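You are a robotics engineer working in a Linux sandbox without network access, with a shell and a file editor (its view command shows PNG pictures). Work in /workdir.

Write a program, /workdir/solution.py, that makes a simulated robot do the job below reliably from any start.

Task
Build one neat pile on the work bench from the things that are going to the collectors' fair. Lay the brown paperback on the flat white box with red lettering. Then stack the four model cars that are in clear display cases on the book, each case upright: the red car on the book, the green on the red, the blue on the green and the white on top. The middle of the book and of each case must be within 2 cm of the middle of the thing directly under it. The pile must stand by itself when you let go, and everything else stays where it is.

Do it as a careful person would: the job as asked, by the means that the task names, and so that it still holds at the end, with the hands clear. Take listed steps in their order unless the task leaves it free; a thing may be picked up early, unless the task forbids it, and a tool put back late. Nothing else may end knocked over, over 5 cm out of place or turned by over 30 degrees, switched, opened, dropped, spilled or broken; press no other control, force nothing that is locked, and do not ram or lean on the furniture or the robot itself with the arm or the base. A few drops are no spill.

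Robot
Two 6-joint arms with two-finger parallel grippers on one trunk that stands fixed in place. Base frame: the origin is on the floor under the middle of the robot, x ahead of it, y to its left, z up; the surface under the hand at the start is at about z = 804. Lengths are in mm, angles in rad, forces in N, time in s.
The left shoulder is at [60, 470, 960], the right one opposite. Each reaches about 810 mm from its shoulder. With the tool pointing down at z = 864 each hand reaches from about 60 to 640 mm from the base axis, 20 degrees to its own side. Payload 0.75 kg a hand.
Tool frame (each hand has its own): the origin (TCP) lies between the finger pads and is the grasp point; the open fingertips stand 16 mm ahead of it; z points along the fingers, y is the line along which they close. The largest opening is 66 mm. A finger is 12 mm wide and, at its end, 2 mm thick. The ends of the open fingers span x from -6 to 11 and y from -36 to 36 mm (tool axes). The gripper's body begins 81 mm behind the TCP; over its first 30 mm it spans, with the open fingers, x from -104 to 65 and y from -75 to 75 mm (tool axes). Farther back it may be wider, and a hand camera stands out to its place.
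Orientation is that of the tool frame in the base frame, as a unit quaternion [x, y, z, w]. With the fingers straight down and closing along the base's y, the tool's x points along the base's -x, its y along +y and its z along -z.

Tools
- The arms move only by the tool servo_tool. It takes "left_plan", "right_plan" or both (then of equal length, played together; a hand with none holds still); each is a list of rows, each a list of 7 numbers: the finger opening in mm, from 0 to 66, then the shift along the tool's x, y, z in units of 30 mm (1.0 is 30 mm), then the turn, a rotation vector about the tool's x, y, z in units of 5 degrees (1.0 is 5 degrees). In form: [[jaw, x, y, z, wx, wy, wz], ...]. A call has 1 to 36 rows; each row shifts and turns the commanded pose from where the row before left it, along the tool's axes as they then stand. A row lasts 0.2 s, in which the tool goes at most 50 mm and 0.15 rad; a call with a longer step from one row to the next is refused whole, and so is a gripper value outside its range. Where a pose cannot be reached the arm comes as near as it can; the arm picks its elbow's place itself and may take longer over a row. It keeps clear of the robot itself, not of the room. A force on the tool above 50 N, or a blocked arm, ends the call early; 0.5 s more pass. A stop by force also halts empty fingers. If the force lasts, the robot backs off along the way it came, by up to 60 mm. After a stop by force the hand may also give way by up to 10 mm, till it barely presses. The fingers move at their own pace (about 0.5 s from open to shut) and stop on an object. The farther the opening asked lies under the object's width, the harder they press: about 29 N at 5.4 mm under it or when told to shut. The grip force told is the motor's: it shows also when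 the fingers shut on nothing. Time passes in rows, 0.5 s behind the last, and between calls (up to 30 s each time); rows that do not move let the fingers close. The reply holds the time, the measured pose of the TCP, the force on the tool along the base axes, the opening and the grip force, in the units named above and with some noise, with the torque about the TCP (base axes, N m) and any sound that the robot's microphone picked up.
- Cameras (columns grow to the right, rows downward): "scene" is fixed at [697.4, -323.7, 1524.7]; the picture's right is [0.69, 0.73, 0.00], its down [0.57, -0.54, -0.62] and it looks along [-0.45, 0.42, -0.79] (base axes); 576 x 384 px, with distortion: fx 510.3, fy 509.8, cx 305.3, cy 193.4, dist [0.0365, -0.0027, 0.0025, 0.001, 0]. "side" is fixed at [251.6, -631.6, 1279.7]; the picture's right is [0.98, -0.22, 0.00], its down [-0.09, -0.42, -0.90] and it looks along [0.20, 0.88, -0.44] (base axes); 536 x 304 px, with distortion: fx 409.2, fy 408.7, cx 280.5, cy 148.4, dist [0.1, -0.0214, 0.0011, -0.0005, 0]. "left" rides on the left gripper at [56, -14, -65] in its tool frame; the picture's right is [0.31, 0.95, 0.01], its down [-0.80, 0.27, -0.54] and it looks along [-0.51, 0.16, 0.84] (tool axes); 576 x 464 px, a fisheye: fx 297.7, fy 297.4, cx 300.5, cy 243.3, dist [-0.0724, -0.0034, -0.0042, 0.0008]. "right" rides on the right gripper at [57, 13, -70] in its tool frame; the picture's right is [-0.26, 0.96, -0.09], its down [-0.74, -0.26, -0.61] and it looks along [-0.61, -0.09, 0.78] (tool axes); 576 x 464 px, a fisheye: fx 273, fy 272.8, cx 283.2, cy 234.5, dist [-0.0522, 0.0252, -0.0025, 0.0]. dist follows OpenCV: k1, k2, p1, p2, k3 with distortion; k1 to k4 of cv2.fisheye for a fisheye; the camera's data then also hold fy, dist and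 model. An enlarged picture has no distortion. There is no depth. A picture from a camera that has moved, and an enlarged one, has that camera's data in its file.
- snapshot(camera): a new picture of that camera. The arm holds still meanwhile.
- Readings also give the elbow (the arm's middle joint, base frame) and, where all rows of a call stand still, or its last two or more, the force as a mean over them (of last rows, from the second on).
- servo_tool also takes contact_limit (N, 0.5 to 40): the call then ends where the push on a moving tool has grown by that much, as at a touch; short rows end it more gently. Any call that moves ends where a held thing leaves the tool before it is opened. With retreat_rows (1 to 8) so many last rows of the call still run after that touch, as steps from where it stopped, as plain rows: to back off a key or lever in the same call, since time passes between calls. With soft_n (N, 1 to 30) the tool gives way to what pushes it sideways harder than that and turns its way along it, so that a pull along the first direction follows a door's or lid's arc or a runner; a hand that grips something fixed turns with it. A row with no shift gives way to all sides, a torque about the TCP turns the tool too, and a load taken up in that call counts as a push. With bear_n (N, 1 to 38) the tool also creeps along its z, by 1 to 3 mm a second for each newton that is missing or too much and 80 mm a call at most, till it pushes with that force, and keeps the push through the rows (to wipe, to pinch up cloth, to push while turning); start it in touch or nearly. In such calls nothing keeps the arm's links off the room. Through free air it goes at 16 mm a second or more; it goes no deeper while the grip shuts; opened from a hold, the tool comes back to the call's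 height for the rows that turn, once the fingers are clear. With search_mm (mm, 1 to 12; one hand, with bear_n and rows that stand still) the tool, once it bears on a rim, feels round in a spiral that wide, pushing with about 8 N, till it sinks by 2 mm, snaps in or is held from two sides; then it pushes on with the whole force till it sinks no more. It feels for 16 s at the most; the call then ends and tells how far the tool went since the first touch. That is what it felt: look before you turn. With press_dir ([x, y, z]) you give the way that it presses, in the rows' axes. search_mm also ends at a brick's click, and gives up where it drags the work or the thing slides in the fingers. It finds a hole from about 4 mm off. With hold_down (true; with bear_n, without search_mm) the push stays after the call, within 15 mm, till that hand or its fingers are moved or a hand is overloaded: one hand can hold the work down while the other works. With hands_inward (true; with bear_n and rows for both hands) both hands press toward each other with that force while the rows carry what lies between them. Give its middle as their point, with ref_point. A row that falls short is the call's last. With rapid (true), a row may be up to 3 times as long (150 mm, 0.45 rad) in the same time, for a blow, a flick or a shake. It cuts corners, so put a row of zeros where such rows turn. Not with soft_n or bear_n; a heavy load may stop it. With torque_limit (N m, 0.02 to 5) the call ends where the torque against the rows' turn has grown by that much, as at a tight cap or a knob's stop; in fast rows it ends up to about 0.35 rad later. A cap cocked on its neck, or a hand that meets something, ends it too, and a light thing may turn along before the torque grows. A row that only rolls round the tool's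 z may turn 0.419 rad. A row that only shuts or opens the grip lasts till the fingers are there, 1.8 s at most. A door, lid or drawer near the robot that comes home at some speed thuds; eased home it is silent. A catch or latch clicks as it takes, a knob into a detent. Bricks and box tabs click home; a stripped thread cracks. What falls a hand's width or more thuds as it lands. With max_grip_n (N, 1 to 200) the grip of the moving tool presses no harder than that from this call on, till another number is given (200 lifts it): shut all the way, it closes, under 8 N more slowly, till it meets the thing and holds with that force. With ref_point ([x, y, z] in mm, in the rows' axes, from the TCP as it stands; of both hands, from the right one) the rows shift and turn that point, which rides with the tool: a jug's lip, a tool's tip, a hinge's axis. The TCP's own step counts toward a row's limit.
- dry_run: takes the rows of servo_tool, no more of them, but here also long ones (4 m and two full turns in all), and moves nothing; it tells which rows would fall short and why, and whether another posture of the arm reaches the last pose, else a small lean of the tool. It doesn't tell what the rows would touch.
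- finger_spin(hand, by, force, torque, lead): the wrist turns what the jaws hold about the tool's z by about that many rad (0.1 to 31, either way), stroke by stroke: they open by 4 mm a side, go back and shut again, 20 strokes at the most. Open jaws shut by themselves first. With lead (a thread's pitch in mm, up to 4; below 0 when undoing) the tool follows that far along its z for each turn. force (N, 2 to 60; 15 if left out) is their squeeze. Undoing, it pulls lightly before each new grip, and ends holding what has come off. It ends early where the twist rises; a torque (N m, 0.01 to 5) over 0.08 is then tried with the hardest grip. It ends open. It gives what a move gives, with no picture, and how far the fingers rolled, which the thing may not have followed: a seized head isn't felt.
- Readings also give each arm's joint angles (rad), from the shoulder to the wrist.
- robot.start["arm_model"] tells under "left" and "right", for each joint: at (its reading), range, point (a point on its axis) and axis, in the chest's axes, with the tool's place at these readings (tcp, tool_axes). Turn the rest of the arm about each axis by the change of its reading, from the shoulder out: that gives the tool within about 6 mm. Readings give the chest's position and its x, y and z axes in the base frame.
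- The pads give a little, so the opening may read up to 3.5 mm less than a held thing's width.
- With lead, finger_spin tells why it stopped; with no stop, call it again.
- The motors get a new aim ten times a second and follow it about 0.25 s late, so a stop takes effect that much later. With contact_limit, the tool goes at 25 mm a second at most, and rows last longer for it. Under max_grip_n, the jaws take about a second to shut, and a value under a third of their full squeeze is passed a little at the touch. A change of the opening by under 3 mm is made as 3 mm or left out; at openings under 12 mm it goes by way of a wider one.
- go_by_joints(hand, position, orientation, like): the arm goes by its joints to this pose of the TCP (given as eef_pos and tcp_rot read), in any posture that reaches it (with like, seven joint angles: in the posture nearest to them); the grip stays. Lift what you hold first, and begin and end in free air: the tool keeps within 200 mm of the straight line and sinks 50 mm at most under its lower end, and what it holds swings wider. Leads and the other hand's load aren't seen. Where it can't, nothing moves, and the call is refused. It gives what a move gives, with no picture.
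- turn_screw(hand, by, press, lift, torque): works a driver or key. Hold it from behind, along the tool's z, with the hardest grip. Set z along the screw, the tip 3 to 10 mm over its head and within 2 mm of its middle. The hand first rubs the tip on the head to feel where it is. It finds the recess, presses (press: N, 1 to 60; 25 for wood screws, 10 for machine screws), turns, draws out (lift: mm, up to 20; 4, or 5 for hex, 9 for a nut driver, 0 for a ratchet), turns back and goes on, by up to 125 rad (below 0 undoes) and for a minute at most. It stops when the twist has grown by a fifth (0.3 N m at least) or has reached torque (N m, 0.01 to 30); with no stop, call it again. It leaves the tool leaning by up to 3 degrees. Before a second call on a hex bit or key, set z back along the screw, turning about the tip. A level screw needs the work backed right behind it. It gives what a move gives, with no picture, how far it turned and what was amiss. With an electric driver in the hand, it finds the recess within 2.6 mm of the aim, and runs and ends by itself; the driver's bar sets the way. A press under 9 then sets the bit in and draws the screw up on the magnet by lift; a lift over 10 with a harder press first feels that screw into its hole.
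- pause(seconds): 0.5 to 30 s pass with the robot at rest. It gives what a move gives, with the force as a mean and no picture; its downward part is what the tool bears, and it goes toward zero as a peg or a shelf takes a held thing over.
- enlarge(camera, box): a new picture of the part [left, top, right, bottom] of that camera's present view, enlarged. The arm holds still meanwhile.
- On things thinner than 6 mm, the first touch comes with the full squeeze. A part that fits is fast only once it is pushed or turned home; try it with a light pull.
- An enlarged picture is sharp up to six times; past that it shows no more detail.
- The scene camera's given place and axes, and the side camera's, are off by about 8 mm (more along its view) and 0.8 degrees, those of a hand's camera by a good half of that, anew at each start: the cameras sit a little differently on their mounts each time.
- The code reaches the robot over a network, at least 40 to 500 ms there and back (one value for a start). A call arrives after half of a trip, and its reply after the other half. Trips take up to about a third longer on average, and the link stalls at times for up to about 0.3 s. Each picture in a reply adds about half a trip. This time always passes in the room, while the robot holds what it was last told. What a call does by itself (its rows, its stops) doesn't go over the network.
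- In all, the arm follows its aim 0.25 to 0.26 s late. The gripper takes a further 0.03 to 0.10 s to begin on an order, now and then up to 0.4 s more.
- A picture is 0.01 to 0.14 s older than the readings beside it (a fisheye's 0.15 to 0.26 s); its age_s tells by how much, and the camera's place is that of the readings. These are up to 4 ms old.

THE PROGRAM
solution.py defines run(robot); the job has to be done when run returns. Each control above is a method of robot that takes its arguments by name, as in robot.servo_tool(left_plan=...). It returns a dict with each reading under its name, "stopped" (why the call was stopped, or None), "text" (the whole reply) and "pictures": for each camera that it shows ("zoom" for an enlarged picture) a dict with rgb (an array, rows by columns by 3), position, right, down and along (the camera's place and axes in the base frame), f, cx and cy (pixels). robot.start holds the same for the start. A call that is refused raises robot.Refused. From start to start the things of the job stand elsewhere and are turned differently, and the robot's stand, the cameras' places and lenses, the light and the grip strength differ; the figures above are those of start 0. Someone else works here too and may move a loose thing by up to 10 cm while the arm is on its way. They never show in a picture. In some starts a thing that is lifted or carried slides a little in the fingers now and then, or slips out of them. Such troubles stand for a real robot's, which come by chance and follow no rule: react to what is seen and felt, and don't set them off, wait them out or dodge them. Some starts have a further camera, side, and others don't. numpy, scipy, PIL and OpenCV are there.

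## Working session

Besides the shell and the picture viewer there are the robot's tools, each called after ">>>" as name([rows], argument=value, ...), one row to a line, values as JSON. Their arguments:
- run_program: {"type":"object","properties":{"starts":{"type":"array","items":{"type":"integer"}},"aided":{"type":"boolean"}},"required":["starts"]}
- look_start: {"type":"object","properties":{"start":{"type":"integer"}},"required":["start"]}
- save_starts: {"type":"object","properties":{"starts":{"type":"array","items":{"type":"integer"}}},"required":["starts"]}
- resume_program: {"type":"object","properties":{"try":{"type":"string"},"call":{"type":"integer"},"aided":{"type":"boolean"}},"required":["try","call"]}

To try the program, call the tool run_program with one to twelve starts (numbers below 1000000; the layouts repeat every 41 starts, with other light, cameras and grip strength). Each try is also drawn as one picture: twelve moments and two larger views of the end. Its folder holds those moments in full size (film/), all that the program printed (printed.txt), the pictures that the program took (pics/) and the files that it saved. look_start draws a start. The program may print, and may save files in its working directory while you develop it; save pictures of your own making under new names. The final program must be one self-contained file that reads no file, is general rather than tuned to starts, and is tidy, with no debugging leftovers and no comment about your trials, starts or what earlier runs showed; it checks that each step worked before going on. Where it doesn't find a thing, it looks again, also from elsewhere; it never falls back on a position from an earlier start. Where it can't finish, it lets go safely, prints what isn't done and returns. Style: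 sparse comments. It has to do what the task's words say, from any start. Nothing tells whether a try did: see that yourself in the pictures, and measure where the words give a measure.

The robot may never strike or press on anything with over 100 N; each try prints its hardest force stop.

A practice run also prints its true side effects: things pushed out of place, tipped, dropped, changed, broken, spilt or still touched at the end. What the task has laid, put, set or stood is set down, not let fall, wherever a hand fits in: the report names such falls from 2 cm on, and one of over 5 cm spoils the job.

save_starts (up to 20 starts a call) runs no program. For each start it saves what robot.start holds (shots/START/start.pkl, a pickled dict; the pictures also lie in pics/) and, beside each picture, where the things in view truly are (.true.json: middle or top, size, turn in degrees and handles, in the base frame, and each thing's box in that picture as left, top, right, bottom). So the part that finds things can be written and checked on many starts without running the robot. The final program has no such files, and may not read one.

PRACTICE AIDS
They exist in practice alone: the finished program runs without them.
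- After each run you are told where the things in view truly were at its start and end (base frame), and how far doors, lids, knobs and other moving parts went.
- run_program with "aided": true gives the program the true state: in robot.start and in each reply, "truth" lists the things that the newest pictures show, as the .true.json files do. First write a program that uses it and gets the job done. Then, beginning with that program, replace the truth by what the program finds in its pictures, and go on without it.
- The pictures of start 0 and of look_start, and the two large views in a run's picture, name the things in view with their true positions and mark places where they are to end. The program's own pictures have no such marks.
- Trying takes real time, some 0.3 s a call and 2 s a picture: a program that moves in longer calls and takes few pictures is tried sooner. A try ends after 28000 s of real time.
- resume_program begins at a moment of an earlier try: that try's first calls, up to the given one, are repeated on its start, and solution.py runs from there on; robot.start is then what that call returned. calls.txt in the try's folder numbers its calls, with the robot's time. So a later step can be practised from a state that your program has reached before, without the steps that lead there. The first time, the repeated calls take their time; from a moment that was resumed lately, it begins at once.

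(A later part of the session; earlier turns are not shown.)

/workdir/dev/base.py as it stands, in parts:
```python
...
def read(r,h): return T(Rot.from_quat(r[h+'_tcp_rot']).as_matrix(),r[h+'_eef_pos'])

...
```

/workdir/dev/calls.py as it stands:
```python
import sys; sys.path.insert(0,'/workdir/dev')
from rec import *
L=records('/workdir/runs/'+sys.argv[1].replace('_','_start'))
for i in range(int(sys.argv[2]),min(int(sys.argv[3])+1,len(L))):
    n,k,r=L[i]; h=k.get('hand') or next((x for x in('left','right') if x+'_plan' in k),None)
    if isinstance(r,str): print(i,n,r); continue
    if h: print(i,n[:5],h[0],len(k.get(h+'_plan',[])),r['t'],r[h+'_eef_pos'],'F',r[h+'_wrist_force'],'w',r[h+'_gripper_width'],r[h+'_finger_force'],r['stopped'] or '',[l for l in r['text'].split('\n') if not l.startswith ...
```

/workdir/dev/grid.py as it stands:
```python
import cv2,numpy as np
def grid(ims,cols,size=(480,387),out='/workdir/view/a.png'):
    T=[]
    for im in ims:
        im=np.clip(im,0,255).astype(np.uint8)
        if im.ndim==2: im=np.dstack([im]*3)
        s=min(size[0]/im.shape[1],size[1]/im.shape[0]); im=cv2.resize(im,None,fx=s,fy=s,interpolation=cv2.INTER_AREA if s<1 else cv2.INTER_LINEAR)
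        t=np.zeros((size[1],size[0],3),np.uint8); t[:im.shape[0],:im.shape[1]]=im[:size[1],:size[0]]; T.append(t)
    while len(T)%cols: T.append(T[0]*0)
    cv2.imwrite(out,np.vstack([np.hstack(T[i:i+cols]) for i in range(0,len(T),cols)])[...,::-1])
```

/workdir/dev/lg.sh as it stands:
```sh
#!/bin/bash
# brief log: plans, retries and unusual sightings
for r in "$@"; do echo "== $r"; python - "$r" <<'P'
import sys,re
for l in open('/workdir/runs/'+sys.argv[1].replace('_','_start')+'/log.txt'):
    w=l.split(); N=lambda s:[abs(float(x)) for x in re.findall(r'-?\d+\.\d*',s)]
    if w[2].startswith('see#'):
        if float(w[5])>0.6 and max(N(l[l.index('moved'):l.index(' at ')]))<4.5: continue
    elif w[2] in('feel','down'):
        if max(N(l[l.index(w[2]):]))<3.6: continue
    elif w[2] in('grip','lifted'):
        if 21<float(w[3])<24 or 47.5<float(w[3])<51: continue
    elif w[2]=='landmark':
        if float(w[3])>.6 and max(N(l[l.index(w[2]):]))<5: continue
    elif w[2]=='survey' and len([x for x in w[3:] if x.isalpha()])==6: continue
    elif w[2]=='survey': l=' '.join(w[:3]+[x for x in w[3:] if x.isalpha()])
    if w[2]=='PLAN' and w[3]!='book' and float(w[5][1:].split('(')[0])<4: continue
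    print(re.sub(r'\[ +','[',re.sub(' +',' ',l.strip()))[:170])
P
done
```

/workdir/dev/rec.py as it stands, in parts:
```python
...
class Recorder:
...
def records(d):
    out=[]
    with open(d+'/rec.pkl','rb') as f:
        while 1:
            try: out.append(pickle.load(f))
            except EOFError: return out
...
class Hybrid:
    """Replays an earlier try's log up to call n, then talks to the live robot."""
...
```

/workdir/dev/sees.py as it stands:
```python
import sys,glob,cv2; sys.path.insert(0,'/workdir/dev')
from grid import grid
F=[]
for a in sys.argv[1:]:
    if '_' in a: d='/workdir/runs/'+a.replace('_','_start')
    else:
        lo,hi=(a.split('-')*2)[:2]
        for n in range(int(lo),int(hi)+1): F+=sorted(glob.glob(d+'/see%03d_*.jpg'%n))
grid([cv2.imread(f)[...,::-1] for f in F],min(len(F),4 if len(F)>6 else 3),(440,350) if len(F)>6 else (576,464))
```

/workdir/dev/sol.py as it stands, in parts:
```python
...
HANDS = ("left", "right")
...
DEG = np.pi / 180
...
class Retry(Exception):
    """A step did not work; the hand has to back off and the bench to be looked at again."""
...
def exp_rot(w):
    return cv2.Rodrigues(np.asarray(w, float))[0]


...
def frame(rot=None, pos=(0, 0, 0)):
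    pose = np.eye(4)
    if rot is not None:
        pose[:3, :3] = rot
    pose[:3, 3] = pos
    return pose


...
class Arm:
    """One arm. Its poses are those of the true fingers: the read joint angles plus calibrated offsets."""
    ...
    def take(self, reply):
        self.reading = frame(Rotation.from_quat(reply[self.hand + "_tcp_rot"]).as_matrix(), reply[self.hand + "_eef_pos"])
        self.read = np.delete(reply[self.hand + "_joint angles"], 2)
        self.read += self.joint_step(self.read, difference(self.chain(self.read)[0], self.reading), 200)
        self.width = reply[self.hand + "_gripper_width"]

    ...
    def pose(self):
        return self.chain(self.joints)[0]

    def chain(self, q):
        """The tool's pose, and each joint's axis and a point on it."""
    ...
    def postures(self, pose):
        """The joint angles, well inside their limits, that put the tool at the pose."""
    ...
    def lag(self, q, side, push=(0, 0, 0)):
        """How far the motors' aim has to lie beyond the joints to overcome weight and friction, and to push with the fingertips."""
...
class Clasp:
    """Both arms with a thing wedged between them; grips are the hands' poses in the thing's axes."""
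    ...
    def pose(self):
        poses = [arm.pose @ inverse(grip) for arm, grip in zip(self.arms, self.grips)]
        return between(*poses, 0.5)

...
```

```bash
cd /workdir && cp dev/sol.py dev/sol025.py; cut -c1-160 runs/025_start29/log.txt | head -22; dev/lg.sh 025_18 | head -8; python dev/sees.py 025_29 3-7
```

```text
[44 54s] PLAN book right c9.2(3.4 3.4) tip[-60.  29.   0.] head 72>95 pitch 25>25 jaw66 [453.9 232.7 864. ] > [322.9  31.8 842.7] 110
[50 76s] see#1 book share 0.93 [217, 154] moved [ 0.4  0.6 -0.7] [ 0.  -0.2 -0. ] at [454.2 233.3 863.3]
[53 80s] see#2 book share 0.83 [220] moved [-0.3 -0.1  0.5] [0.1 0.  0.1] at [454.  233.2 863.8]
[56 83s] see#3 book share 0.90 [214] moved [-0.7 -1.6  1.1] [0.1 0.8 0.3] at [453.2 231.6 864.9]
[60 88s] feel [ 0.3 -0.3 -0.7]
[61 90s] feel [ 0.4  1.1 -0.8]
[63 91s] see#4 book share 0.79 [211] moved [-0.3  0.4 -0. ] [-0.1  0.3 -0.2] at [452.9 232.1 864.9]
[65 95s] grip 21.7
[66 97s] lifted 21.7
[69 98s] see#5 book share 0.94 [176, 131] moved [0.8 0.2 0.8] [ 0.8 -1.7 -0.6] at [450.8 236.7 884.1]
[72 105s] landmark 0.84 [ 2.9 -4.8  0.9]
[73 105s] see#6 book share 0.89 [179, 103] moved [ 0.  -0.7  0.2] [-0.3  0.3 -0.3] at [313.4  33.5 888.3]
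[73 105s] see#7 box share 0.82 [90, 1] moved [ 0. -0.  0.] [ 0.   0.  -0.1] at [320.9  37.5 816.7]
[76 110s] down [ 0.3 -0.3 -0.1]
[86 125s] see#8 book share 0.55 [220, 200, 58] moved [-0.   1.5 -0.5] [ 0.   0.6 -0.2] at [322.9  33.3 842.2]
[86 125s] see#9 box share 0.85 [54, 0, 0] moved [ 4.1 -1.7 -0. ] [ 0.   0.  -0.2] at [325.   35.8 816.7]
[144 192s] survey red [ 499.3 -140.2  825.2] white [ 402.3 -223.1  825.4] blue [ 288.4 -361.9  824.9] green [443.3 -57.2 825.6] book [322.6  32.8 842.5] box [32
[144 192s] PLAN red right c0.2(0.0 0.0) tip[  1.   0. -11.] head -1>109 pitch 75>75 jaw66 [ 499.3 -140.2  825.2] > [322.6  32.8 877. ] 109
[148 197s] see#10 red share 0.87 [69, 58] moved [0.3 0.1 0. ] [-0. -0. -0.] at [ 499.6 -140.1  825.2]
[152 202s] see#11 red share 0.99 [68] moved [0.4 0.2 0.1] [ 0.  0. -0.] at [ 500.  -139.8  825.3]
[157 208s] feel [-0.  -0.2  0.2]
[158 210s] feel [-0.5 -0.2  0.6]
== 025_18
[44 56s] PLAN green left c15.5(6.4 0.0) tip[3. 0. 0.] head 3>0 pitch 49>51 jaw66 [645.9 102.9 813. ] > [550. 112. 813.] 0
[60 90s] RETRY the left arm cannot follow its path
[121 164s] PLAN green left c17.3(6.4 1.8) tip[3. 0. 0.] head 3>45 pitch 49>51 jaw66 [645.8 103.1 813.1] > [326. 364. 813.] 45
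[137 194s] grip 53.5
[138 197s] lifted 53.5
[153 214s] PLAN green left c17.3(6.4 1.8) tip[3. 0. 0.] head 2>45 pitch 49>51 jaw66 [646.8 103.4 812.5] > [326. 364. 813.] 45
[166 235s] RETRY the left arm cannot follow its path
```

View /workdir/view/a.png

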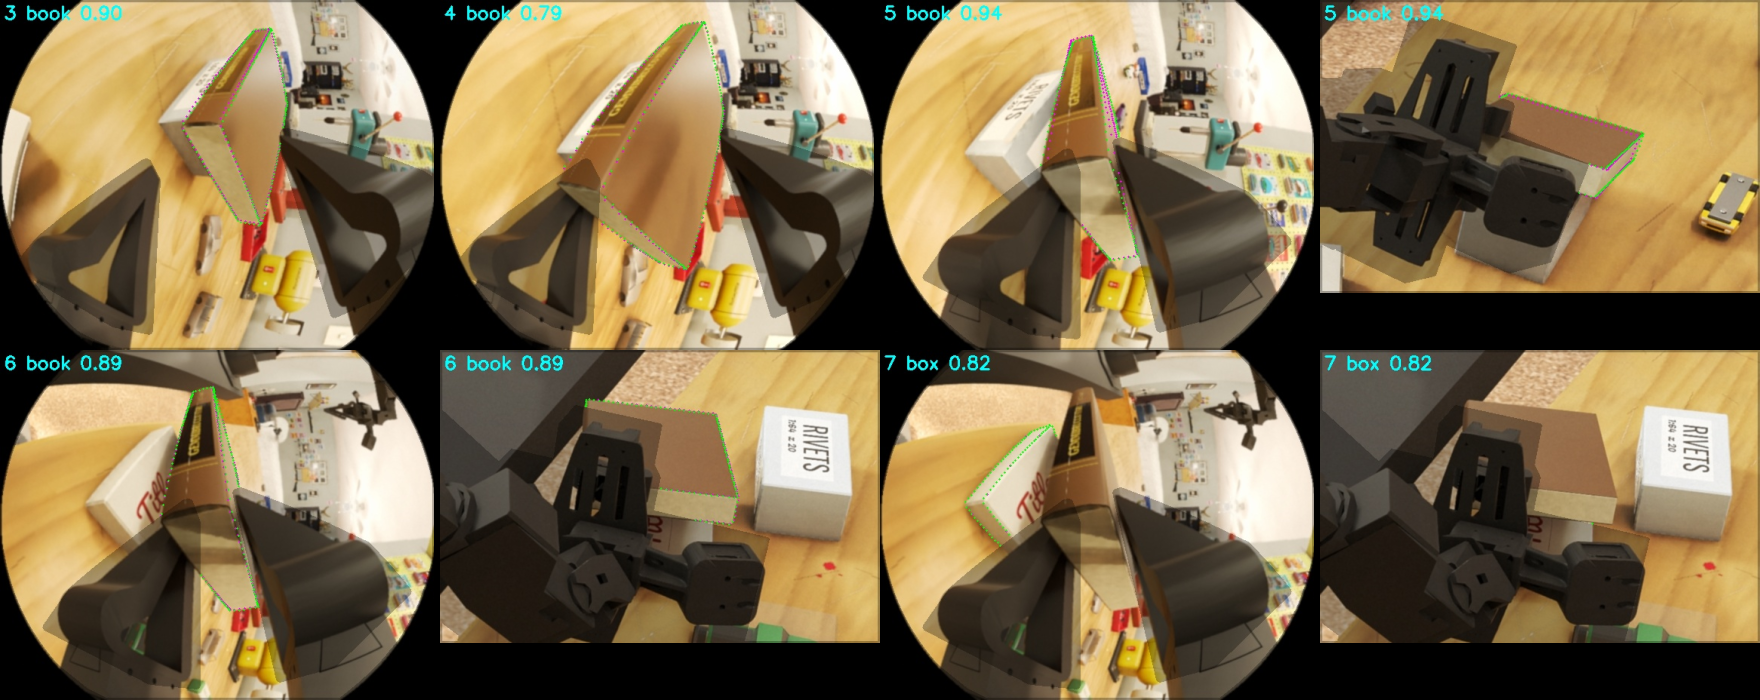

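```bash
cd /workdir && python dev/calls.py 025_29 59 76; ls runs/025_start29/film
```

```text
59 servo r 3 86.5 [421.8, 136.7, 886.0] F [-9.1, -15.9, 6.6] w 66.0 0.1  
60 servo r 5 88.1 [426.8, 154.5, 881.7] F [-8.8, -15.7, 8.6] w 66.0 0.2  
61 servo r 5 89.8 [432.7, 170.9, 879.9] F [-9.6, -15.8, 10.3] w 66.0 0.1  
64 servo r 8 94.2 [428.1, 172.3, 914.7] F [10.5, 16.8, -15.1] w 21.7 25.2  
65 servo r 2 95.2 [428.0, 172.3, 914.7] F [8.9, 14.5, -15.6] w 21.7 25.1  
66 servo r 7 97.2 [427.0, 172.0, 919.1] F [11.2, 15.4, -24.6] w 21.7 25.1  
70 servo r 20 103.8 [322.9, -39.5, 919.2] F [11.8, 12.6, -12.9] w 21.7 25.6  
74 servo r 6 107.6 [328.6, -38.6, 894.6] F [3.3, 1.7, 4.5] w 21.7 25.5  
75 servo r 1 108.4 [326.6, -40.3, 890.7] F [2.4, 3.5, 3.5] w 21.7 25.2  
76 servo r 7 110.5 [327.7, -40.5, 880.1] F [-10.2, -8.0, 9.2] w 21.7 25.5  
00_0s.png
01_26s.png
02_51s.png
03_82s.png
04_110s.png
05_138s.png
06_172s.png
07_213s.png
08_263s.png
09_310s.png
10_387s.png
11_464s.png
```

```bash
cd /workdir && cat dev/t_j.py; python dev/t_j.py 025_29 right 59-76
```

```text
import sys; sys.path.insert(0,'/workdir/dev')
from sol import *
from rec import records
class R: pass
log=records('/workdir/runs/'+sys.argv[1].replace('_','_start')); r=R(); r.start=log[0][2]
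for h in sys.argv[2].split(','):
    a=Arm(r,h); a.limits=a.limits+[[-.1],[.1]]; a.reach+=7; aim=None
    for i,(n,k,rep) in enumerate(log):
        if isinstance(rep,str): continue
        if n=='go_by_joints' and k['hand']==h: aim=frame(Rotation.from_quat(k['orientation']).as_matrix(),k['position'])
        elif n=='servo_tool' and h+'_plan' in k and aim is not None:
            for row in k[h+'_plan']: aim=aim@frame(exp_rot(np.array(row[4:])*5*DEG),np.array(row[1:4])*30)
        else: continue
        a.take(rep); P=a.postures(aim)
        if P and any(int(s.split('-')[0])<=i<=int(s.split('-')[1]) for s in sys.argv[3:]):
            q=min(P,key=lambda p:np.abs(p-a.read).max()); pose,axes,pts=a.chain(a.read)
            tau=np.cross(axes,pose[:3,3]-pts)@rep[h+'_wrist_force']/1000+axes@rep[h+'_wrist_torque']
            print(i,h[0],'read',(a.read*1000).round().astype(int),'aim-',((q-a.read)*1000).round().astype(int),'tau',tau,'F',rep[h+'_wrist_force'],rep['stopped'] and 'STOP' or '')
        if rep['stopped']: aim=a.reading
59 r read [ 953  863 1208 1813  293 -447] aim- [  4  -6 -18 -10  -4   9] tau [ 0.1 -3.4  1.1 -0.   1.   0.1] F [-9.1, -15.9, 6.6] 
60 r read [ 966  932 1080 1597  268 -225] aim- [  4  -6 -16   6  -7  -4] tau [ 0.1 -4.9 -0.1  0.1  1.1  0.1] F [-8.8, -15.7, 8.6] 
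61 r read [ 977 1003  948 1391  253   -4] aim- [  3   0 -31 -36   0  36] tau [ 0.6 -6.1 -1.1  0.2  1.2  0.1] F [-9.6, -15.8, 10.3] 
64 r read [ 980  941 1012 1768  267 -445] aim- [  5 -69  -1  11   2 -13] tau [-0.9 10.4  3.7 -0.3 -1.8  0.1] F [10.5, 16.8, -15.1] 
65 r read [ 980  940 1012 1766  267 -443] aim- [  5 -69  -1  13   2 -15] tau [-0.7 10.9  4.4 -0.3 -1.7  0.1] F [8.9, 14.5, -15.6] 
66 r read [ 983  928  995 1518  256 -192] aim- [   2 -103  -17   17   -4  -14] tau [-1.4 17.2  7.9 -0.8 -1.1  0. ] F [11.2, 15.4, -24.6] 
70 r read [ 686  464 1990 1829 1037 -972] aim- [ -3 -50  -5   1   7   5] tau [-2.2  5.7 -0.9  0.8 -3.8  0.1] F [11.8, 12.6, -12.9] 
74 r read [  696   546  2029  2022  1083 -1202] aim- [ 2 -5  0  8 15 -9] tau [-1.1 -2.1 -1.9  0.7 -0.2 -0. ] F [3.3, 1.7, 4.5] 
75 r read [  693   555  2033  2017  1093 -1216] aim- [-3 -6  0  4 11 -8] tau [-0.4 -1.6 -1.8  0.8 -0.2  0.1] F [2.4, 3.5, 3.5] 
76 r read [  692   590  2030  2042  1114 -1240] aim- [  0  -3 -13   3   0 -18] tau [ 2.2 -3.   1.7 -1.1  2.1  0.2] F [-10.2, -8.0, 9.2] 
```

```bash
cd /workdir && cat > /tmp/a.py <<'E'
import sys,glob,os; sys.path.insert(0,'/workdir/dev')
from sol import *
from rec import records
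class R: pass
out=[]
for d in sorted(glob.glob('/workdir/runs/0[12]*')):
  if not os.path.exists(d+'/rec.pkl'): continue
  try: log=records(d)
  except Exception: continue
  r=R(); r.start=log[0][2]
  if 'arm_model' not in r.start: continue
  for h in HANDS:
    a=Arm(r,h); a.limits=a.limits+[[-.1],[.1]]; a.reach+=7; aim=None
    for i,(n,k,rep) in enumerate(log):
        if isinstance(rep,str): continue
        if n=='go_by_joints' and k['hand']==h: aim=frame(Rotation.from_quat(k['orientation']).as_matrix(),k['position'])
        elif n=='servo_tool' and h+'_plan' in k and aim is not None:
            for row in k[h+'_plan']: aim=aim@frame(exp_rot(np.array(row[4:])*5*DEG),np.array(row[1:4])*30)
        else: continue
        last=a.read.copy(); a.take(rep); P=a.postures(aim)
        if P:
            q=min(P,key=lambda p:np.abs(p-a.read).max()); pose,axes,pts=a.chain(a.read)
            tau=np.cross(axes,pose[:3,3]-pts)@rep[h+'_wrist_force']/1000+axes@rep[h+'_wrist_torque']
            if a.read[1]<last[1]-0.002: out.append((round(1000*a.lag(a.read,-np.ones(6))[1]),round(1000*(q-a.read)[1]),round(tau[1],1),round(1000*(a.read-last)[1]),round(a.width),round(a.read[4],2),d[14:],i,h[0]))
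        if rep['stopped']: aim=a.reading
print('model, actual, tau, moved, width, q4')
for o in sorted(out,key=lambda o:o[1])[:12]: print(*o)
print()
for o in sorted([o for o in out if o[4]<30],key=lambda o:o[0])[:14]: print(*o)
E
python /tmp/a.py; python - <<'E'
import sys; sys.path.insert(0,'/workdir/dev')
from rec import *
L=records('/workdir/runs/025_start29')
print(L[66][2]['text'][-600:]); print(np.round(L[66][1]['right_plan'],2)); print(L[67][2]['right_eef_pos'],L[67][2]['right_wrist_force'],L[69][2].get('right_eef_pos'))
E
```

```text
model, actual, tau, moved, width, q4
-56 -133 -1.0 -9 66 0.74 018_start1 200 r
-57 -115 1.5 -6 66 0.89 019_start16 335 r
-57 -103 17.2 -12 22 0.26 025_start29 66 r
-33 -75 -1.1 -10 66 0.9 019_start16 335 l
-52 -73 8.8 -6 66 0.69 017_start16 234 r
-52 -72 5.5 -7 66 0.65 017_start16 231 r
-53 -71 7.2 -13 66 0.73 017_start16 303 r
-57 -71 7.9 -77 66 -0.53 018_start40 262 r
-49 -70 4.4 -94 66 0.81 016_start16 226 r
-52 -70 8.9 -11 66 0.67 017_start16 266 r
-53 -70 8.0 -8 66 0.7 017_start16 301 r
-52 -69 9.0 -26 22 -0.57 014_start2 128 r

-57 -69 10.4 -62 22 0.27 025_start29 64 r
-57 -103 17.2 -12 22 0.26 025_start29 66 r
-56 -55 -1.7 -68 0 1.31 013_start11 243 r
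-55 -68 10.1 -142 22 -0.23 011_start5 59 r
-55 -68 10.1 -142 22 -0.23 012_start5 59 r
-55 -63 7.8 -56 22 -0.44 021_start7 66 r
-55 -66 7.7 -52 22 -0.41 021_start7 68 r
-53 -54 0.6 -56 0 1.43 022_start28 129 r
-52 -69 9.0 -26 22 -0.57 014_start2 128 r
-52 -69 9.1 -63 22 -0.52 014_start2 130 r
-52 -61 3.3 -6 22 -0.8 022_start28 213 r
-52 -64 7.8 -63 22 -0.77 022_start28 215 r
-52 -53 1.0 -77 0 1.11 023_start6 208 l
-51 -56 3.9 -7 22 1.7 022_start17 75 l
nger_force: 0.0
left_joint angles: [0.031, -0.536, 0.0, 1.943, -0.113, 1.728, -0.035]
left_elbow: [-42.0, 473.1, 1248.0]
right_eef_pos: [427.0, 172.0, 919.1]
right_tcp_rot: [0.068, 0.818, 0.556, 0.132]
right_wrist_force: [11.2, 15.4, -24.6]
right_wrist_torque: [0.23, 0.03, 0.18]
right_gripper_width: 21.7
right_finger_force: 25.1
right_joint angles: [0.983, 0.929, 0.0, 0.995, 1.518, 0.257, -0.192]
right_elbow: [213.0, -240.2, 1091.8]
right joints allow a turn about the tool's z of: [3.316, -2.793]
chest position: [-0.2, 0.1, 959.9]
chest axes: [[1.0, 0.0, 0.0], [0.0, 1.0, 0.0], [0.0, 0.0, 1.0]]
[[ 0.   -0.   -0.24  0.06  0.16 -0.01  0.04]
 [ 0.   -0.09  0.34 -0.06 -0.12 -0.07 -0.04]
 [ 0.   -0.06  0.29 -0.08 -0.06 -0.03 -0.02]
 [ 0.   -0.05  0.28 -0.08 -0.03 -0.02 -0.01]
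 [ 0.   -0.05  0.25 -0.08 -0.03 -0.02 -0.01]
 [ 0.   -0.04  0.19 -0.06 -0.02 -0.02 -0.01]
 [ 0.   -0.01  0.07 -0.02 -0.01 -0.01 -0.  ]]
[427.0, 172.0, 919.1] [11.1, 15.7, -23.1] None
```

```bash
cd /workdir && cut -c1-140 runs/025_start18/log.txt | head -28; python dev/t_j.py 025_18 left 50-60 128-150; python dev/sees.py 025_18 6-9
```

```text
[44 56s] PLAN green left c15.5(6.4 0.0) tip[3. 0. 0.] head 3>0 pitch 49>51 jaw66 [645.9 102.9 813. ] > [550. 112. 813.] 0
[50 78s] see#1 green share 0.91 [69, 58] moved [0.2 0.1 0.1] [ 0.   0.  -0.2] at [646. 103. 813.]
[53 82s] see#2 green share 0.92 [61] moved [-1.1 -1.   0.2] [ 0.   0.  -0.2] at [644.9 102.  813.2]
[57 87s] feel [-0.7 -0.4 -0.8]
[58 89s] feel [-1.3 -0.4 -2.6]
[60 90s] see#3 green share 0.94 [50] moved [0.8 0.7 0.1] [ 0.  -0.1  0.3] at [645.7 102.8 813.3]
[60 90s] RETRY the left arm cannot follow its path
[121 164s] survey green [645.8 103.1 813.1] red [525.4 207.5 812.9] blue [ 374.8 -120.2  813.2] white [481.  -25.9 813.1] book [463.  314.7 
[121 164s] PLAN green left c17.3(6.4 1.8) tip[3. 0. 0.] head 3>45 pitch 49>51 jaw66 [645.8 103.1 813.1] > [326. 364. 813.] 45
[127 181s] see#4 green share 0.93 [78, 58] moved [ 0.1  0.2 -0.1] [ 0.  0. -0.] at [645.9 103.3 813. ]
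[130 184s] see#5 green share 0.95 [78] moved [-0.2  0.2  0.1] [-0.   0.   0.1] at [645.7 103.5 813.2]
[133 189s] feel [ 0.  -0.4 -0.6]
[134 190s] feel [ 0.5 -0.7  1.5]
[136 191s] see#6 green share 1.00 [45] moved [ 0.  -0.4  0. ] [ 0.  -0.   0.1] at [645.8 103.1 813.2]
[137 194s] grip 53.5
[138 197s] lifted 53.5
[141 198s] see#7 green share 1.00 [35, 46] moved [ 1.3 -0.7 -0.6] [0.1 0.4 0.3] at [647.3 102.4 890.3]
[145 202s] see#8 green share 0.96 [35, 46] moved [-0.3 -0.1  0.4] [ 0.1 -0.2 -0. ] at [645.6 103.3 859.4]
[147 206s] down [0.7 0.  0.1]
[153 214s] see#9 green share 0.93 [48, 58] moved [ 1.   0.3 -0.7] [ 0.1  0.  -0.2] at [646.8 103.4 812.5]
[153 214s] PLAN green left c17.3(6.4 1.8) tip[3. 0. 0.] head 2>45 pitch 49>51 jaw66 [646.8 103.4 812.5] > [326. 364. 813.] 45
[157 224s] see#10 green share 0.91 [78, 58] moved [-0.  -0.1  0.1] [-0. -0.  0.] at [646.8 103.3 812.6]
[160 228s] see#11 green share 0.95 [78] moved [-0.2  0.   0.2] [0.  0.  0.1] at [646.7 103.3 812.8]
[163 232s] feel [ 0.8 -1.7  1.8]
[164 234s] feel [ 0.  -1.5  1.1]
[166 235s] see#12 green share 1.00 [46] moved [ 0.  -0.2  0.1] [ 0.  -0.   0.1] at [646.7 103.1 813. ]
[166 235s] RETRY the left arm cannot follow its path
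[227 309s] survey green [646.6 102.7 813.1] red [525.4 207.2 812.9] blue [ 374.7 -119.9  812.9] white [481.  -25.9 813.2] book [462.7 314.7 
51 l read [  668  1012   687  2644  -921 -1815] aim- [ -4 -10  -8   1   1  -3] tau [-2.1  2.5  5.7  0.3 -4.9 -0. ] F [-24.1, 18.9, -0.4] 
54 l read [  666   991   740  2636  -895 -1801] aim- [ -2 -57  -1  -7   4   3] tau [ 2.9  0.  -5.1  0.1  5.2  0.1] F [26.9, -22.0, -3.9] 
55 l read [  667   989   737  2633  -895 -1796] aim- [  4 -12 -23  -6  -6  -3] tau [-2.1  1.6  3.6  0.2 -3.   0. ] F [-13.4, 12.0, -0.2] 
56 l read [  670   997   760  2621  -868 -1782] aim- [  2  -2 -15  -5  -4   0] tau [-1.8 -0.6  1.8 -0.1 -2.3  0. ] F [-10.3, 9.5, 3.0] 
57 l read [  666  1023   763  2608  -845 -1756] aim- [ -2  -4 -10  -7  -2   2] tau [ 0.1 -2.7 -1.2 -0.1 -0.3  0.1] F [-1.6, 0.4, 4.8] 
58 l read [  667  1047   769  2591  -819 -1729] aim- [ 1 -2 -8 -5 -1 -2] tau [ 0.4 -3.7 -2.6 -0.3  0.7  0.1] F [3.0, -2.9, 5.2] 
128 l read [ 673  984  755 2634 -886 1360] aim- [ -1   0 -24  -2  -5  -5] tau [-2.   1.4  5.2  0.2 -4.7 -0. ] F [-22.2, 17.5, 1.6] 
131 l read [ 677  996  740 2627 -894 1360] aim- [  3  -7 -13  -7   1   2] tau [-3.6  1.7  5.4  0.1 -4.8  0. ] F [-21.9, 20.5, 0.9] 
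132 l read [ 677 1006  764 2613 -866 1381] aim- [ 1 -5 -6 -2  0 -1] tau [ 0.5 -3.3 -1.7 -0.2  0.1  0. ] F [-0.8, -0.6, 5.3] 
133 l read [ 676 1026  773 2602 -843 1403] aim- [-1 -5 -5 -4  4  2] tau [-0.3 -2.5 -0.7 -0.3 -0.7 -0. ] F [-3.0, 2.1, 4.9] 
134 l read [ 676 1052  785 2584 -814 1427] aim- [-2 -8 -6 -2  4  5] tau [-0.3 -2.   0.2 -0.  -1.4  0.1] F [-6.8, 4.3, 5.2] 
137 l read [ 675 1053  785 2582 -810 1435] aim- [-1 -8 -6  0  0 -4] tau [-0.6 -3.  -0.8 -0.2 -0.7  0.1] F [-4.6, 3.8, 5.8] 
138 l read [ 674  960  710 2654 -939 1321] aim- [  3 -55 -11  -3  -4  -1] tau [ 2.1  0.8 -4.   0.1  4.6  0.1] F [24.1, -19.1, -3.4] 
142 l read [ 676  983  764 2623 -884 1365] aim- [ 1 -4 -7 -3  5 -1] tau [ 0.  -4.  -2.8 -0.4  0.7  0.1] F [2.9, -2.3, 6.0] 
146 l read [ 675 1028  802 2588 -809 1420] aim- [-2 -7 -3 -5  7  6] tau [ 0.6 -3.5 -2.5 -0.2  0.7  0.1] F [2.9, -3.3, 4.9] 
147 l read [ 675 1044  804 2571 -794 1446] aim- [-4 -5  3 -3 14  7] tau [-0.4 -3.1  0.4 -0.1 -2.   0. ] F [-10.1, 6.6, 7.7] 
148 l read [ 674 1045  819 2564 -778 1459] aim- [ -3  -6 -11   4  -2  -6] tau [-1.  -1.6  1.  -0.1 -1.8  0. ] F [-9.0, 7.1, 5.1] 
149 l read [ 710  875 1010 2539 -779 1517] aim- [  3 -55   2  -5  -3   2] tau [ 1.9  1.5 -4.3 -0.1  4.4  0. ] F [20.7, -16.8, -6.9] 
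150 l read [ 737  773 1096 2534 -811 1536] aim- [  1 -53  -1   8  -2  -9] tau [ 1.8  1.7 -4.  -0.3  4.2 -0.1] F [18.5, -15.9, -5.8] 
```

View /workdir/view/a.png

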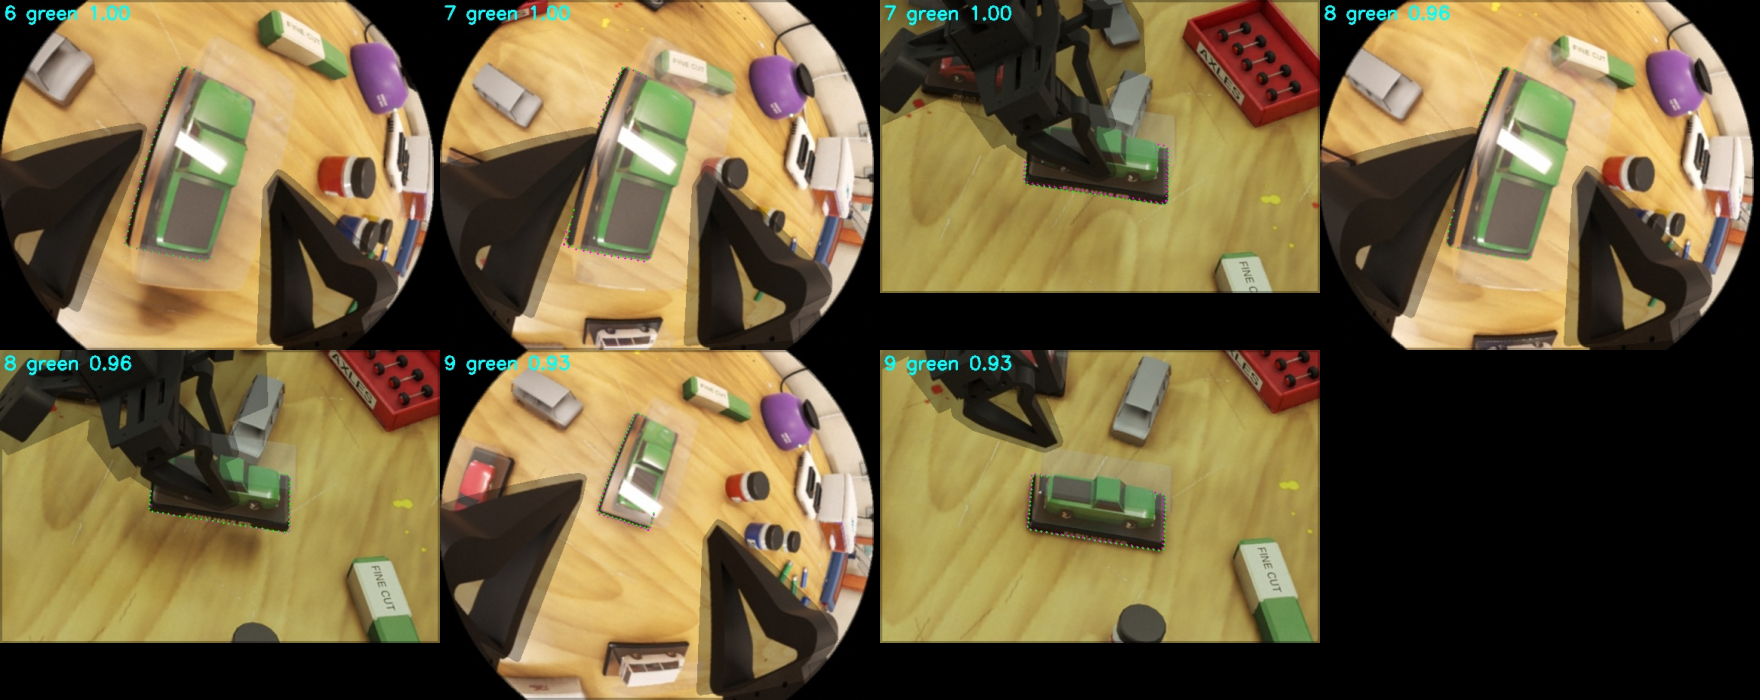

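```bash
cd /workdir && dev/lg.sh 025_57 | head -32; dev/lg.sh 025_16; grep -n "share 0.[0-4]" runs/025_start57/log.txt | cut -c1-50
```

```text
== 025_57
[46 57s] PUSH left 4.37 [-24.3 5.9 0. ]
[57 80s] see#2 book share 0.31 [63] moved [0.4 -1.7 -0.1] [-0. -0. 0.3] at [325.9 148.6 808.1]
[57 80s] RETRY the book is not where it should be
[117 154s] CLASP c9.6 [84. 35. -2.] lean30 52.0 [-84. -35. -1.] lean18 52.0 [325.7 150.2 808.2] > [311.8 -53.2 838.7] 138
[153 194s] clasp -2.98
[154 199s] clasp -11.09
[157 206s] RETRY the book is not between the fingers
[222 285s] CLASP c11.8 [84. 35. -2.] lean30 52.0 [-84. -35. -1.] lean18 52.0 [328.5 147.8 808.8] > [311.7 -53.2 838.9] 139
[252 320s] clasp -4.63
[253 324s] clasp -8.37
[259 335s] see#15 book share 0.19 [77, 67, 37] moved [-3.6 0.4 -1.2] [1.9 1.4 -1.3] at [307.3 -53.2 891.2]
[264 356s] RETRY the book is not where it should be
[329 436s] CLASP c10.8 [-84. -35. -2.] lean30 52.0 [84. 35. -1.] lean18 52.0 [330.1 148.6 808.7] > [311.6 -53.3 838.5] -41
[361 474s] clasp -3.19
[362 478s] clasp -8.75
[369 490s] see#22 book share 0.16 [79, 64, 29] moved [0.3 -0.4 -0.6] [-2. 1.1 0.7] at [310.6 -54.2 893.1]
[374 511s] RETRY the book is not where it should be
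[439 590s] CLASP c9.0 [-84. -35. -2.] lean30 52.0 [85. 35. -1.] lean18 52.0 [332.5 148.6 808.6] > [311.6 -53.2 838.3] -42
[469 626s] clasp -3.16
[470 630s] clasp -8.66
[477 642s] see#29 book share 0.27 [102, 68, 27] moved [-2.6 -3.3 -4.2] [-1.4 1.2 -1. ] at [307.4 -57.6 886.5]
[482 663s] RETRY the book is not where it should be
[547 743s] CLASP c10.7 [84. 35. -2.] lean30 52.0 [-84. -35. -1.] lean18 52.0 [333.9 146.6 808.7] > [311.7 -53.3 838.5] 138
[578 780s] clasp -3.66
[579 784s] clasp -12.03
[582 791s] RETRY the book is not between the fingers
[647 870s] CLASP c9.6 [84. 35. -2.] lean30 52.0 [-84. -35. -1.] lean18 52.0 [338.2 148.8 808.6] > [311.6 -53.4 838.6] 138
[673 899s] see#41 book share 0.60 [67] moved [0.6 1. -0.3] [0. -0. -0.3] at [339.3 152.1 808.5]
[679 907s] clasp -3.28
[680 911s] clasp -2.8
[687 923s] see#42 book share 0.26 [98, 72, 26] moved [-2.5 -2. -4.5] [-1.1 1.4 -3.1] at [308.3 -54.3 887.6]
== 025_16
[45 50s] PLAN red left c23.1(15.9 1.5) tip[27. 0. -11.] head -10>135 pitch 75>75 jaw57 [460.8 55.9 822.3] > [522. 364. 822.5] -45
[79 106s] CLASP c8.5 [-83. -34. -2.] lean30 52.0 [84. 35. -1.] lean18 52.0 [322.8 161.6 809.2] > [310.9 -50.9 839.2] -42
[111 138s] clasp -1.93
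[112 142s] clasp -2.28
[133 174s] see#14 book share 0.63 [88, 54, 141, 74, 172] moved [-5.2 -0.2 -0.3] [0.1 -0.3 2.3] at [306.9 -51.6 839.6]
3:[57 80s] see#2 book share 0.31 [63] moved [ 0.4 
30:[259 335s] see#15 book share 0.19 [77, 67, 37] 
44:[369 490s] see#22 book share 0.16 [79, 64, 29] 
58:[477 642s] see#29 book share 0.27 [102, 68, 27]
85:[687 923s] see#42 book share 0.26 [98, 72, 26] 
99:[799 1080s] see#49 book share 0.28 [100, 73, 30
113:[910 1237s] see#56 book share 0.31 [101, 69, 2
127:[1021 1394s] see#63 book share 0.15 [91, 66, 2
```

```bash
cd /workdir && python dev/sees.py 025_57 15 42 56 025_16 11; python dev/t_j.py 025_57 left,right 250-254 677-681; python dev/t_j.py 025_16 left,right 109-113
```

```text
252 l read [  471   145  2401  1087   513 -1862] aim- [ 12  -3 -17  15  -3  -3] tau [-1.2  0.5  6.2 -1.4  1.5  0. ] F [-11.6, 15.8, 6.4] 
253 l read [  462  -101  2311   709   728 -1412] aim- [  2 -31 -13  -9   1  14] tau [-0.   2.8  2.1 -0.4 -0.5  0. ] F [0.9, -1.7, -9.9] 
254 l read [1397  466 1490 -555 1029 1412] aim- [  1  -6 -14   0   5   2] tau [-2.   0.9  4.6  0.3  2.8 -0. ] F [-1.2, 16.0, -1.0] 
679 l read [  419   195  2309   994   593 -1879] aim- [ 25  -4 -13  19   3  -3] tau [-3.6 -0.1  3.3 -1.4  0.1  0.1] F [-3.5, 16.4, 5.0] 
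680 l read [  427   -29  2232   697   796 -1504] aim- [ 15 -30 -16  18   9 -16] tau [-2.8  4.1  3.5 -1.6 -1.   0.2] F [2.7, 6.4, -12.8] 
681 l read [1070   12 2171 -234  450  422] aim- [  8  -1 -15 -10   9  15] tau [-0.6  0.3  3.6  0.1  1.6  0. ] F [-4.4, 10.2, -0.4] 
250 r read [ 975  788 1154  297  983 2229] aim- [  2  -3 -15  -1   2   9] tau [-0.4 -1.1  1.  -0.1  1.5 -0. ] F [-2.4, -6.0, 4.0] 
251 r read [ 986  813 1131  297  989 2244] aim- [  3  -6 -14  -6   5  13] tau [ 0.5  1.2  5.1 -0.3  3.5  0. ] F [-10.8, -17.6, 2.2] 
252 r read [1000  819 1117  281  998 2267] aim- [ 24  -9 -21  13  -4  -2] tau [-3.4  1.7  5.4 -1.3  3.6  0.1] F [-4.8, -21.1, 1.7] 
253 r read [1000  717 1002  263 1190 2318] aim- [ -4 -46 -18   7   4  -1] tau [-0.6  4.3  2.1 -0.5 -0.4  0. ] F [1.4, 0.8, -8.2] 
254 r read [ 728  731 1002  319 1604  975] aim- [ -3  -6 -10   2   7  -3] tau [ 0.7 -0.6  1.6  0.2  1.9  0. ] F [-7.1, -5.9, 2.0] 
677 r read [ 981  774 1174  278  963 2334] aim- [  3  -1 -24  -6   9   8] tau [ 0.6  1.4  5.3 -0.3  3.6 -0. ] F [-10.8, -16.9, 1.5] 
678 r read [ 995  806 1134  263  972 2357] aim- [  1  -5 -17   0   8   2] tau [ 0.7  1.6  5.5 -0.3  3.7 -0. ] F [-11.5, -18.1, 1.5] 
679 r read [1005  819 1106  261 1000 2351] aim- [ 22 -13 -19  21 -16  16] tau [-2.5  2.2  8.4 -1.6  5.8 -0.3] F [-11.6, -31.6, 3.1] 
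680 r read [ 998  726  998  236 1187 2396] aim- [  5 -62 -13   6  -9  19] tau [-0.5  4.8  2.7 -0.6  0.1 -0.2] F [0.9, -0.7, -8.8] 
681 r read [ 813  688 1061  389 1377 1590] aim- [-1 -8 -7  3  0 -8] tau [ 1.7  2.5  6.  -0.4  4.   0.1] F [-15.7, -15.8, -3.5] 
111 l read [  474    98  2470  1144   469 -1831] aim- [ 19  -4 -19   8   8 -13] tau [-2.5  1.3  6.7 -1.3  0.4  0.2] F [-9.6, 18.7, 3.7] 
112 l read [  471  -161  2375   690   684 -1312] aim- [  6 -22 -19  11   7 -13] tau [-1.6  3.5  3.4 -1.  -0.6  0.2] F [1.8, 3.5, -12.0] 
113 l read [1405  459 1513 -529 1026 1407] aim- [ -7  -3 -22 -12   5  -6] tau [-0.5  1.1  5.8  1.3  3.4  0.2] F [-5.6, 19.5, -0.8] 
109 r read [ 982  841 1059  298 1042 2155] aim- [  5  -4 -17  -4  -1  11] tau [ 0.5  2.6  6.  -0.5  4.1 -0.1] F [-11.0, -18.3, 0.3] 
110 r read [ 998  869 1029  295 1042 2180] aim- [  4  -3 -18  -6  -3  10] tau [ 1.   2.   5.8 -0.2  4.5 -0. ] F [-11.6, -18.6, 2.2] 
111 r read [1012  883 1000  276 1062 2189] aim- [ 29 -13 -15  17 -14   7] tau [-3.2  0.5  4.8 -1.6  4.  -0.2] F [-5.4, -22.5, 4.2] 
112 r read [1004  800  871  261 1255 2243] aim- [  7 -60  -7  11 -10   8] tau [-0.7  5.4  3.7 -0.7  0.8 -0.1] F [-0.8, -4.2, -9.3] 
113 r read [ 731  738 1009  289 1581  973] aim- [ 13 -43  -5  18   6   3] tau [-3.2  0.  -5.  -1.  -5.1 -0.1] F [19.4, 12.4, -3.6] 
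```

View /workdir/view/a.png

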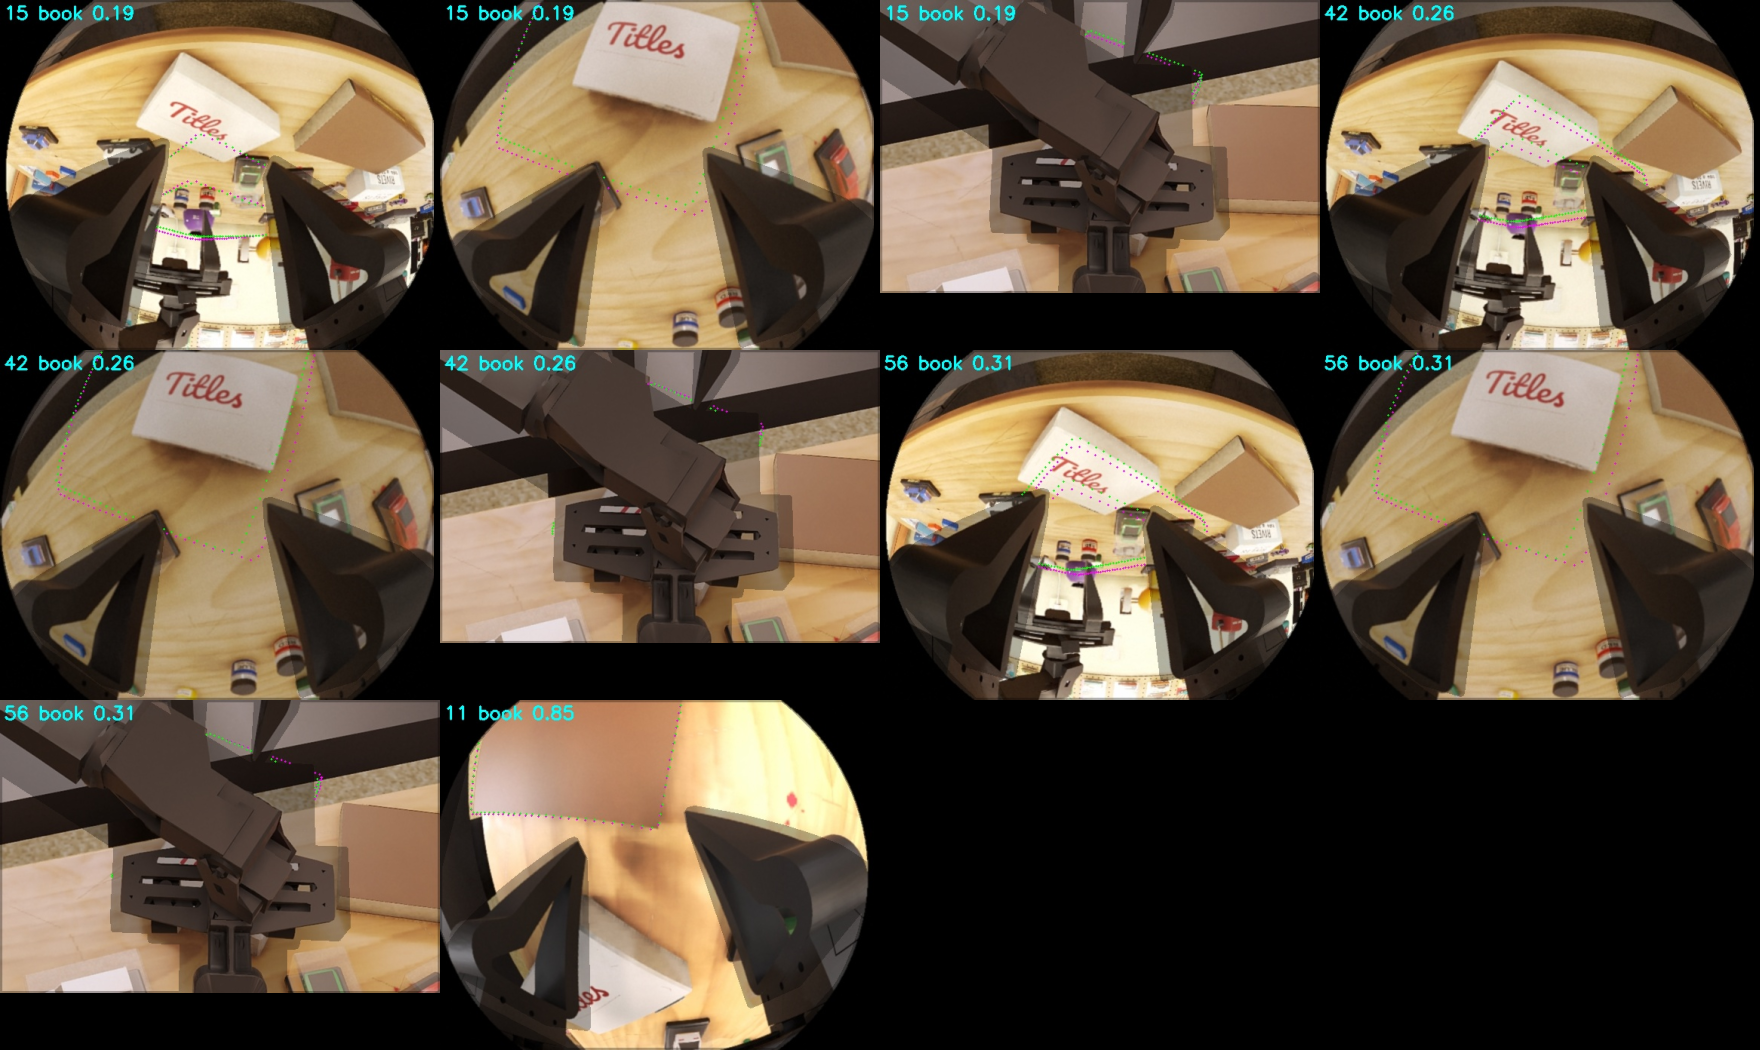

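```bash
cd /workdir && cat > solution.py <<'E'
import sys; sys.path.insert(0,'/workdir/dev')
import sol025 as sol, numpy as np
from rec import Recorder,Hybrid
S=[14,19,24,14,19]
clasp,see=sol.Job.clasp,sol.Job.see
def c(self,plans):
    sol.Clasp.SQUEEZE=S.pop(0); sol.dbg('SQUEEZE',sol.Clasp.SQUEEZE); clasp(self,plans)
def s(self,name,*a,**k):
    if name=='box': raise sol.Retry('trial %d'%len(S))
    return see(self,name,*a,**k)
fol=sol.Clasp.follow
def f(self,*a):
    fol(self,*a); r=sol.DBG['robot'].last; sol.dbg('F',*[np.linalg.norm(r[h+'_wrist_force']) for h in sol.HANDS])
sol.Job.clasp=c; sol.Job.see=s; sol.Clasp.follow=f; sol.MOST_TROUBLES=6
def run(robot):
    robot=sol.DBG['robot']=Recorder(Hybrid('/workdir/runs/025_start57',117,robot))
    sol.run(robot)
E
sed -n 116,119p runs/025_start57/calls.txt | cut -c1-100
```

```text
116 151.3 s snapshot
117 153.5 s go_by_joints
118 157.9 s go_by_joints
119 159.4 s go_by_joints
```

>>> resume_program(try="025_start57", call=117)

```text
start 57: the program ran to its end; ended at 765 s after 449 calls; force stops 2, the hardest at 50 N; side effects: none; picture: runs/026_start57/film.png
truly, at the start (base frame, mm): paperback middle [319.0, 150.0, 813.0], turned 167.0 degrees; document box middle [307.0, -52.0, 817.0], turned 48.0 degrees; cased model car middle [424.0, 75.0, 826.0], turned 16.0 degrees; cased model car middle [459.0, -1.0, 826.0], turned -3.0 degrees; cased model car middle [329.0, -391.0, 826.0], turned -104.0 degrees; cased model car middle [394.0, -193.0, 826.0], turned -89.0 degrees; flat rechargeable battery middle [531.0, -306.0, 810.0], turned -62.0 degrees; parts box middle [432.0, 239.0, 827.0], turned -91.0 degrees; paint jar cap middle [601.0, -148.0, 843.0], turned -125.0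 degrees; flat rechargeable battery middle [556.0, -373.0, 810.0], turned 19.0 degrees; paint jar cap middle [579.0, -83.0, 843.0], turned -100.0 degrees; dull fastback body shell middle [529.0, 179.0, 811.0], turned -30.0 degrees; paint jar middle [601.0, -148.0, 819.0], turned -125.0 degrees; resin window mould middle [514.0, -464.0, 809.0], turned -132.0 degrees; paint jar middle [579.0, -83.0, 819.0], turned -100.0 degrees; paint jar cap middle [657.0, -273.0, 843.0], turned -88.0 degrees
truly, at the end (base frame, mm): paperback middle [309.0, 160.0, 813.0], turned -20.0 degrees; document box middle [307.0, -52.0, 817.0], turned 48.0 degrees; cased model car middle [490.0, 96.0, 826.0], turned 16.0 degrees; cased model car middle [459.0, -1.0, 826.0], turned -3.0 degrees; cased model car middle [329.0, -391.0, 826.0], turned -104.0 degrees; cased model car middle [394.0, -193.0, 826.0], turned -89.0 degrees; resin window mould middle [514.0, -464.0, 809.0], turned -132.0 degrees; parts box middle [443.0, 239.0, 827.0], turned -84.0 degrees; rear wheels middle [548.0, 433.0, 820.0], turned to -0.0 degrees (shut 0.0, open 360.0); rebuilt sedan middle [561.0, 414.0, 814.0], turned -57.0 degrees; flat rechargeable battery middle [556.0, -373.0, 810.0], turned 19.0 degrees; flat rechargeable battery middle [531.0, -306.0, 810.0], turned -62.0 degrees; resin window mould middle [549.0, -589.0, 809.0], turned -86.0 degrees
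truly, parts that move: front wheels turns from 0 (shut) to 360 (open) degrees: -0 at the start, -0 to -0 on the way, -0 at the end; press lever turns from 0 (shut) to 85 (open) degrees: -0 at the start, -0 to -0 on the way, -0 at the end; rear wheels turns from 0 (shut) to 360 (open) degrees: -0 at the start, -0 to -0 on the way, -0 at the end; rear wheels turns from 0 (shut) to 360 (open) degrees: -0 at the start, -0 to -0 on the way, -0 at the end; rear wheels turns from 0 (shut) to 360 (open) degrees: -0 at the start, -0 to -0 on the way, -0 at the end; front wheels turns from 0 (shut) to 360 (open) degrees: -0 at the start, -0 to -0 on the way, -0 at the end; front wheels turns from 0 (shut) to 360 (open) degrees: -0 at the start, -0 to -0 on the way, -0 at the end; battery contact spring slides from 0 (shut) to 2 (open) mm: -0 at the start, -0 to -0 on the way, -0 at the end
the book is not where it should be
trial 4
a move was stopped: stopped in row 5 (right hand): the force on the tool passed its limit at 50 N (the readings are from after the stop); the commanded pose is now the measured one
a move was stopped: stopped in row 5 (right hand): the force on the tool passed its limit at 50 N (the readings are from after the stop); the commanded pose is now the measured one
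trial 2
trial 1
Not done (trial 1). Not on the pile: book, red, green, blue, white
```

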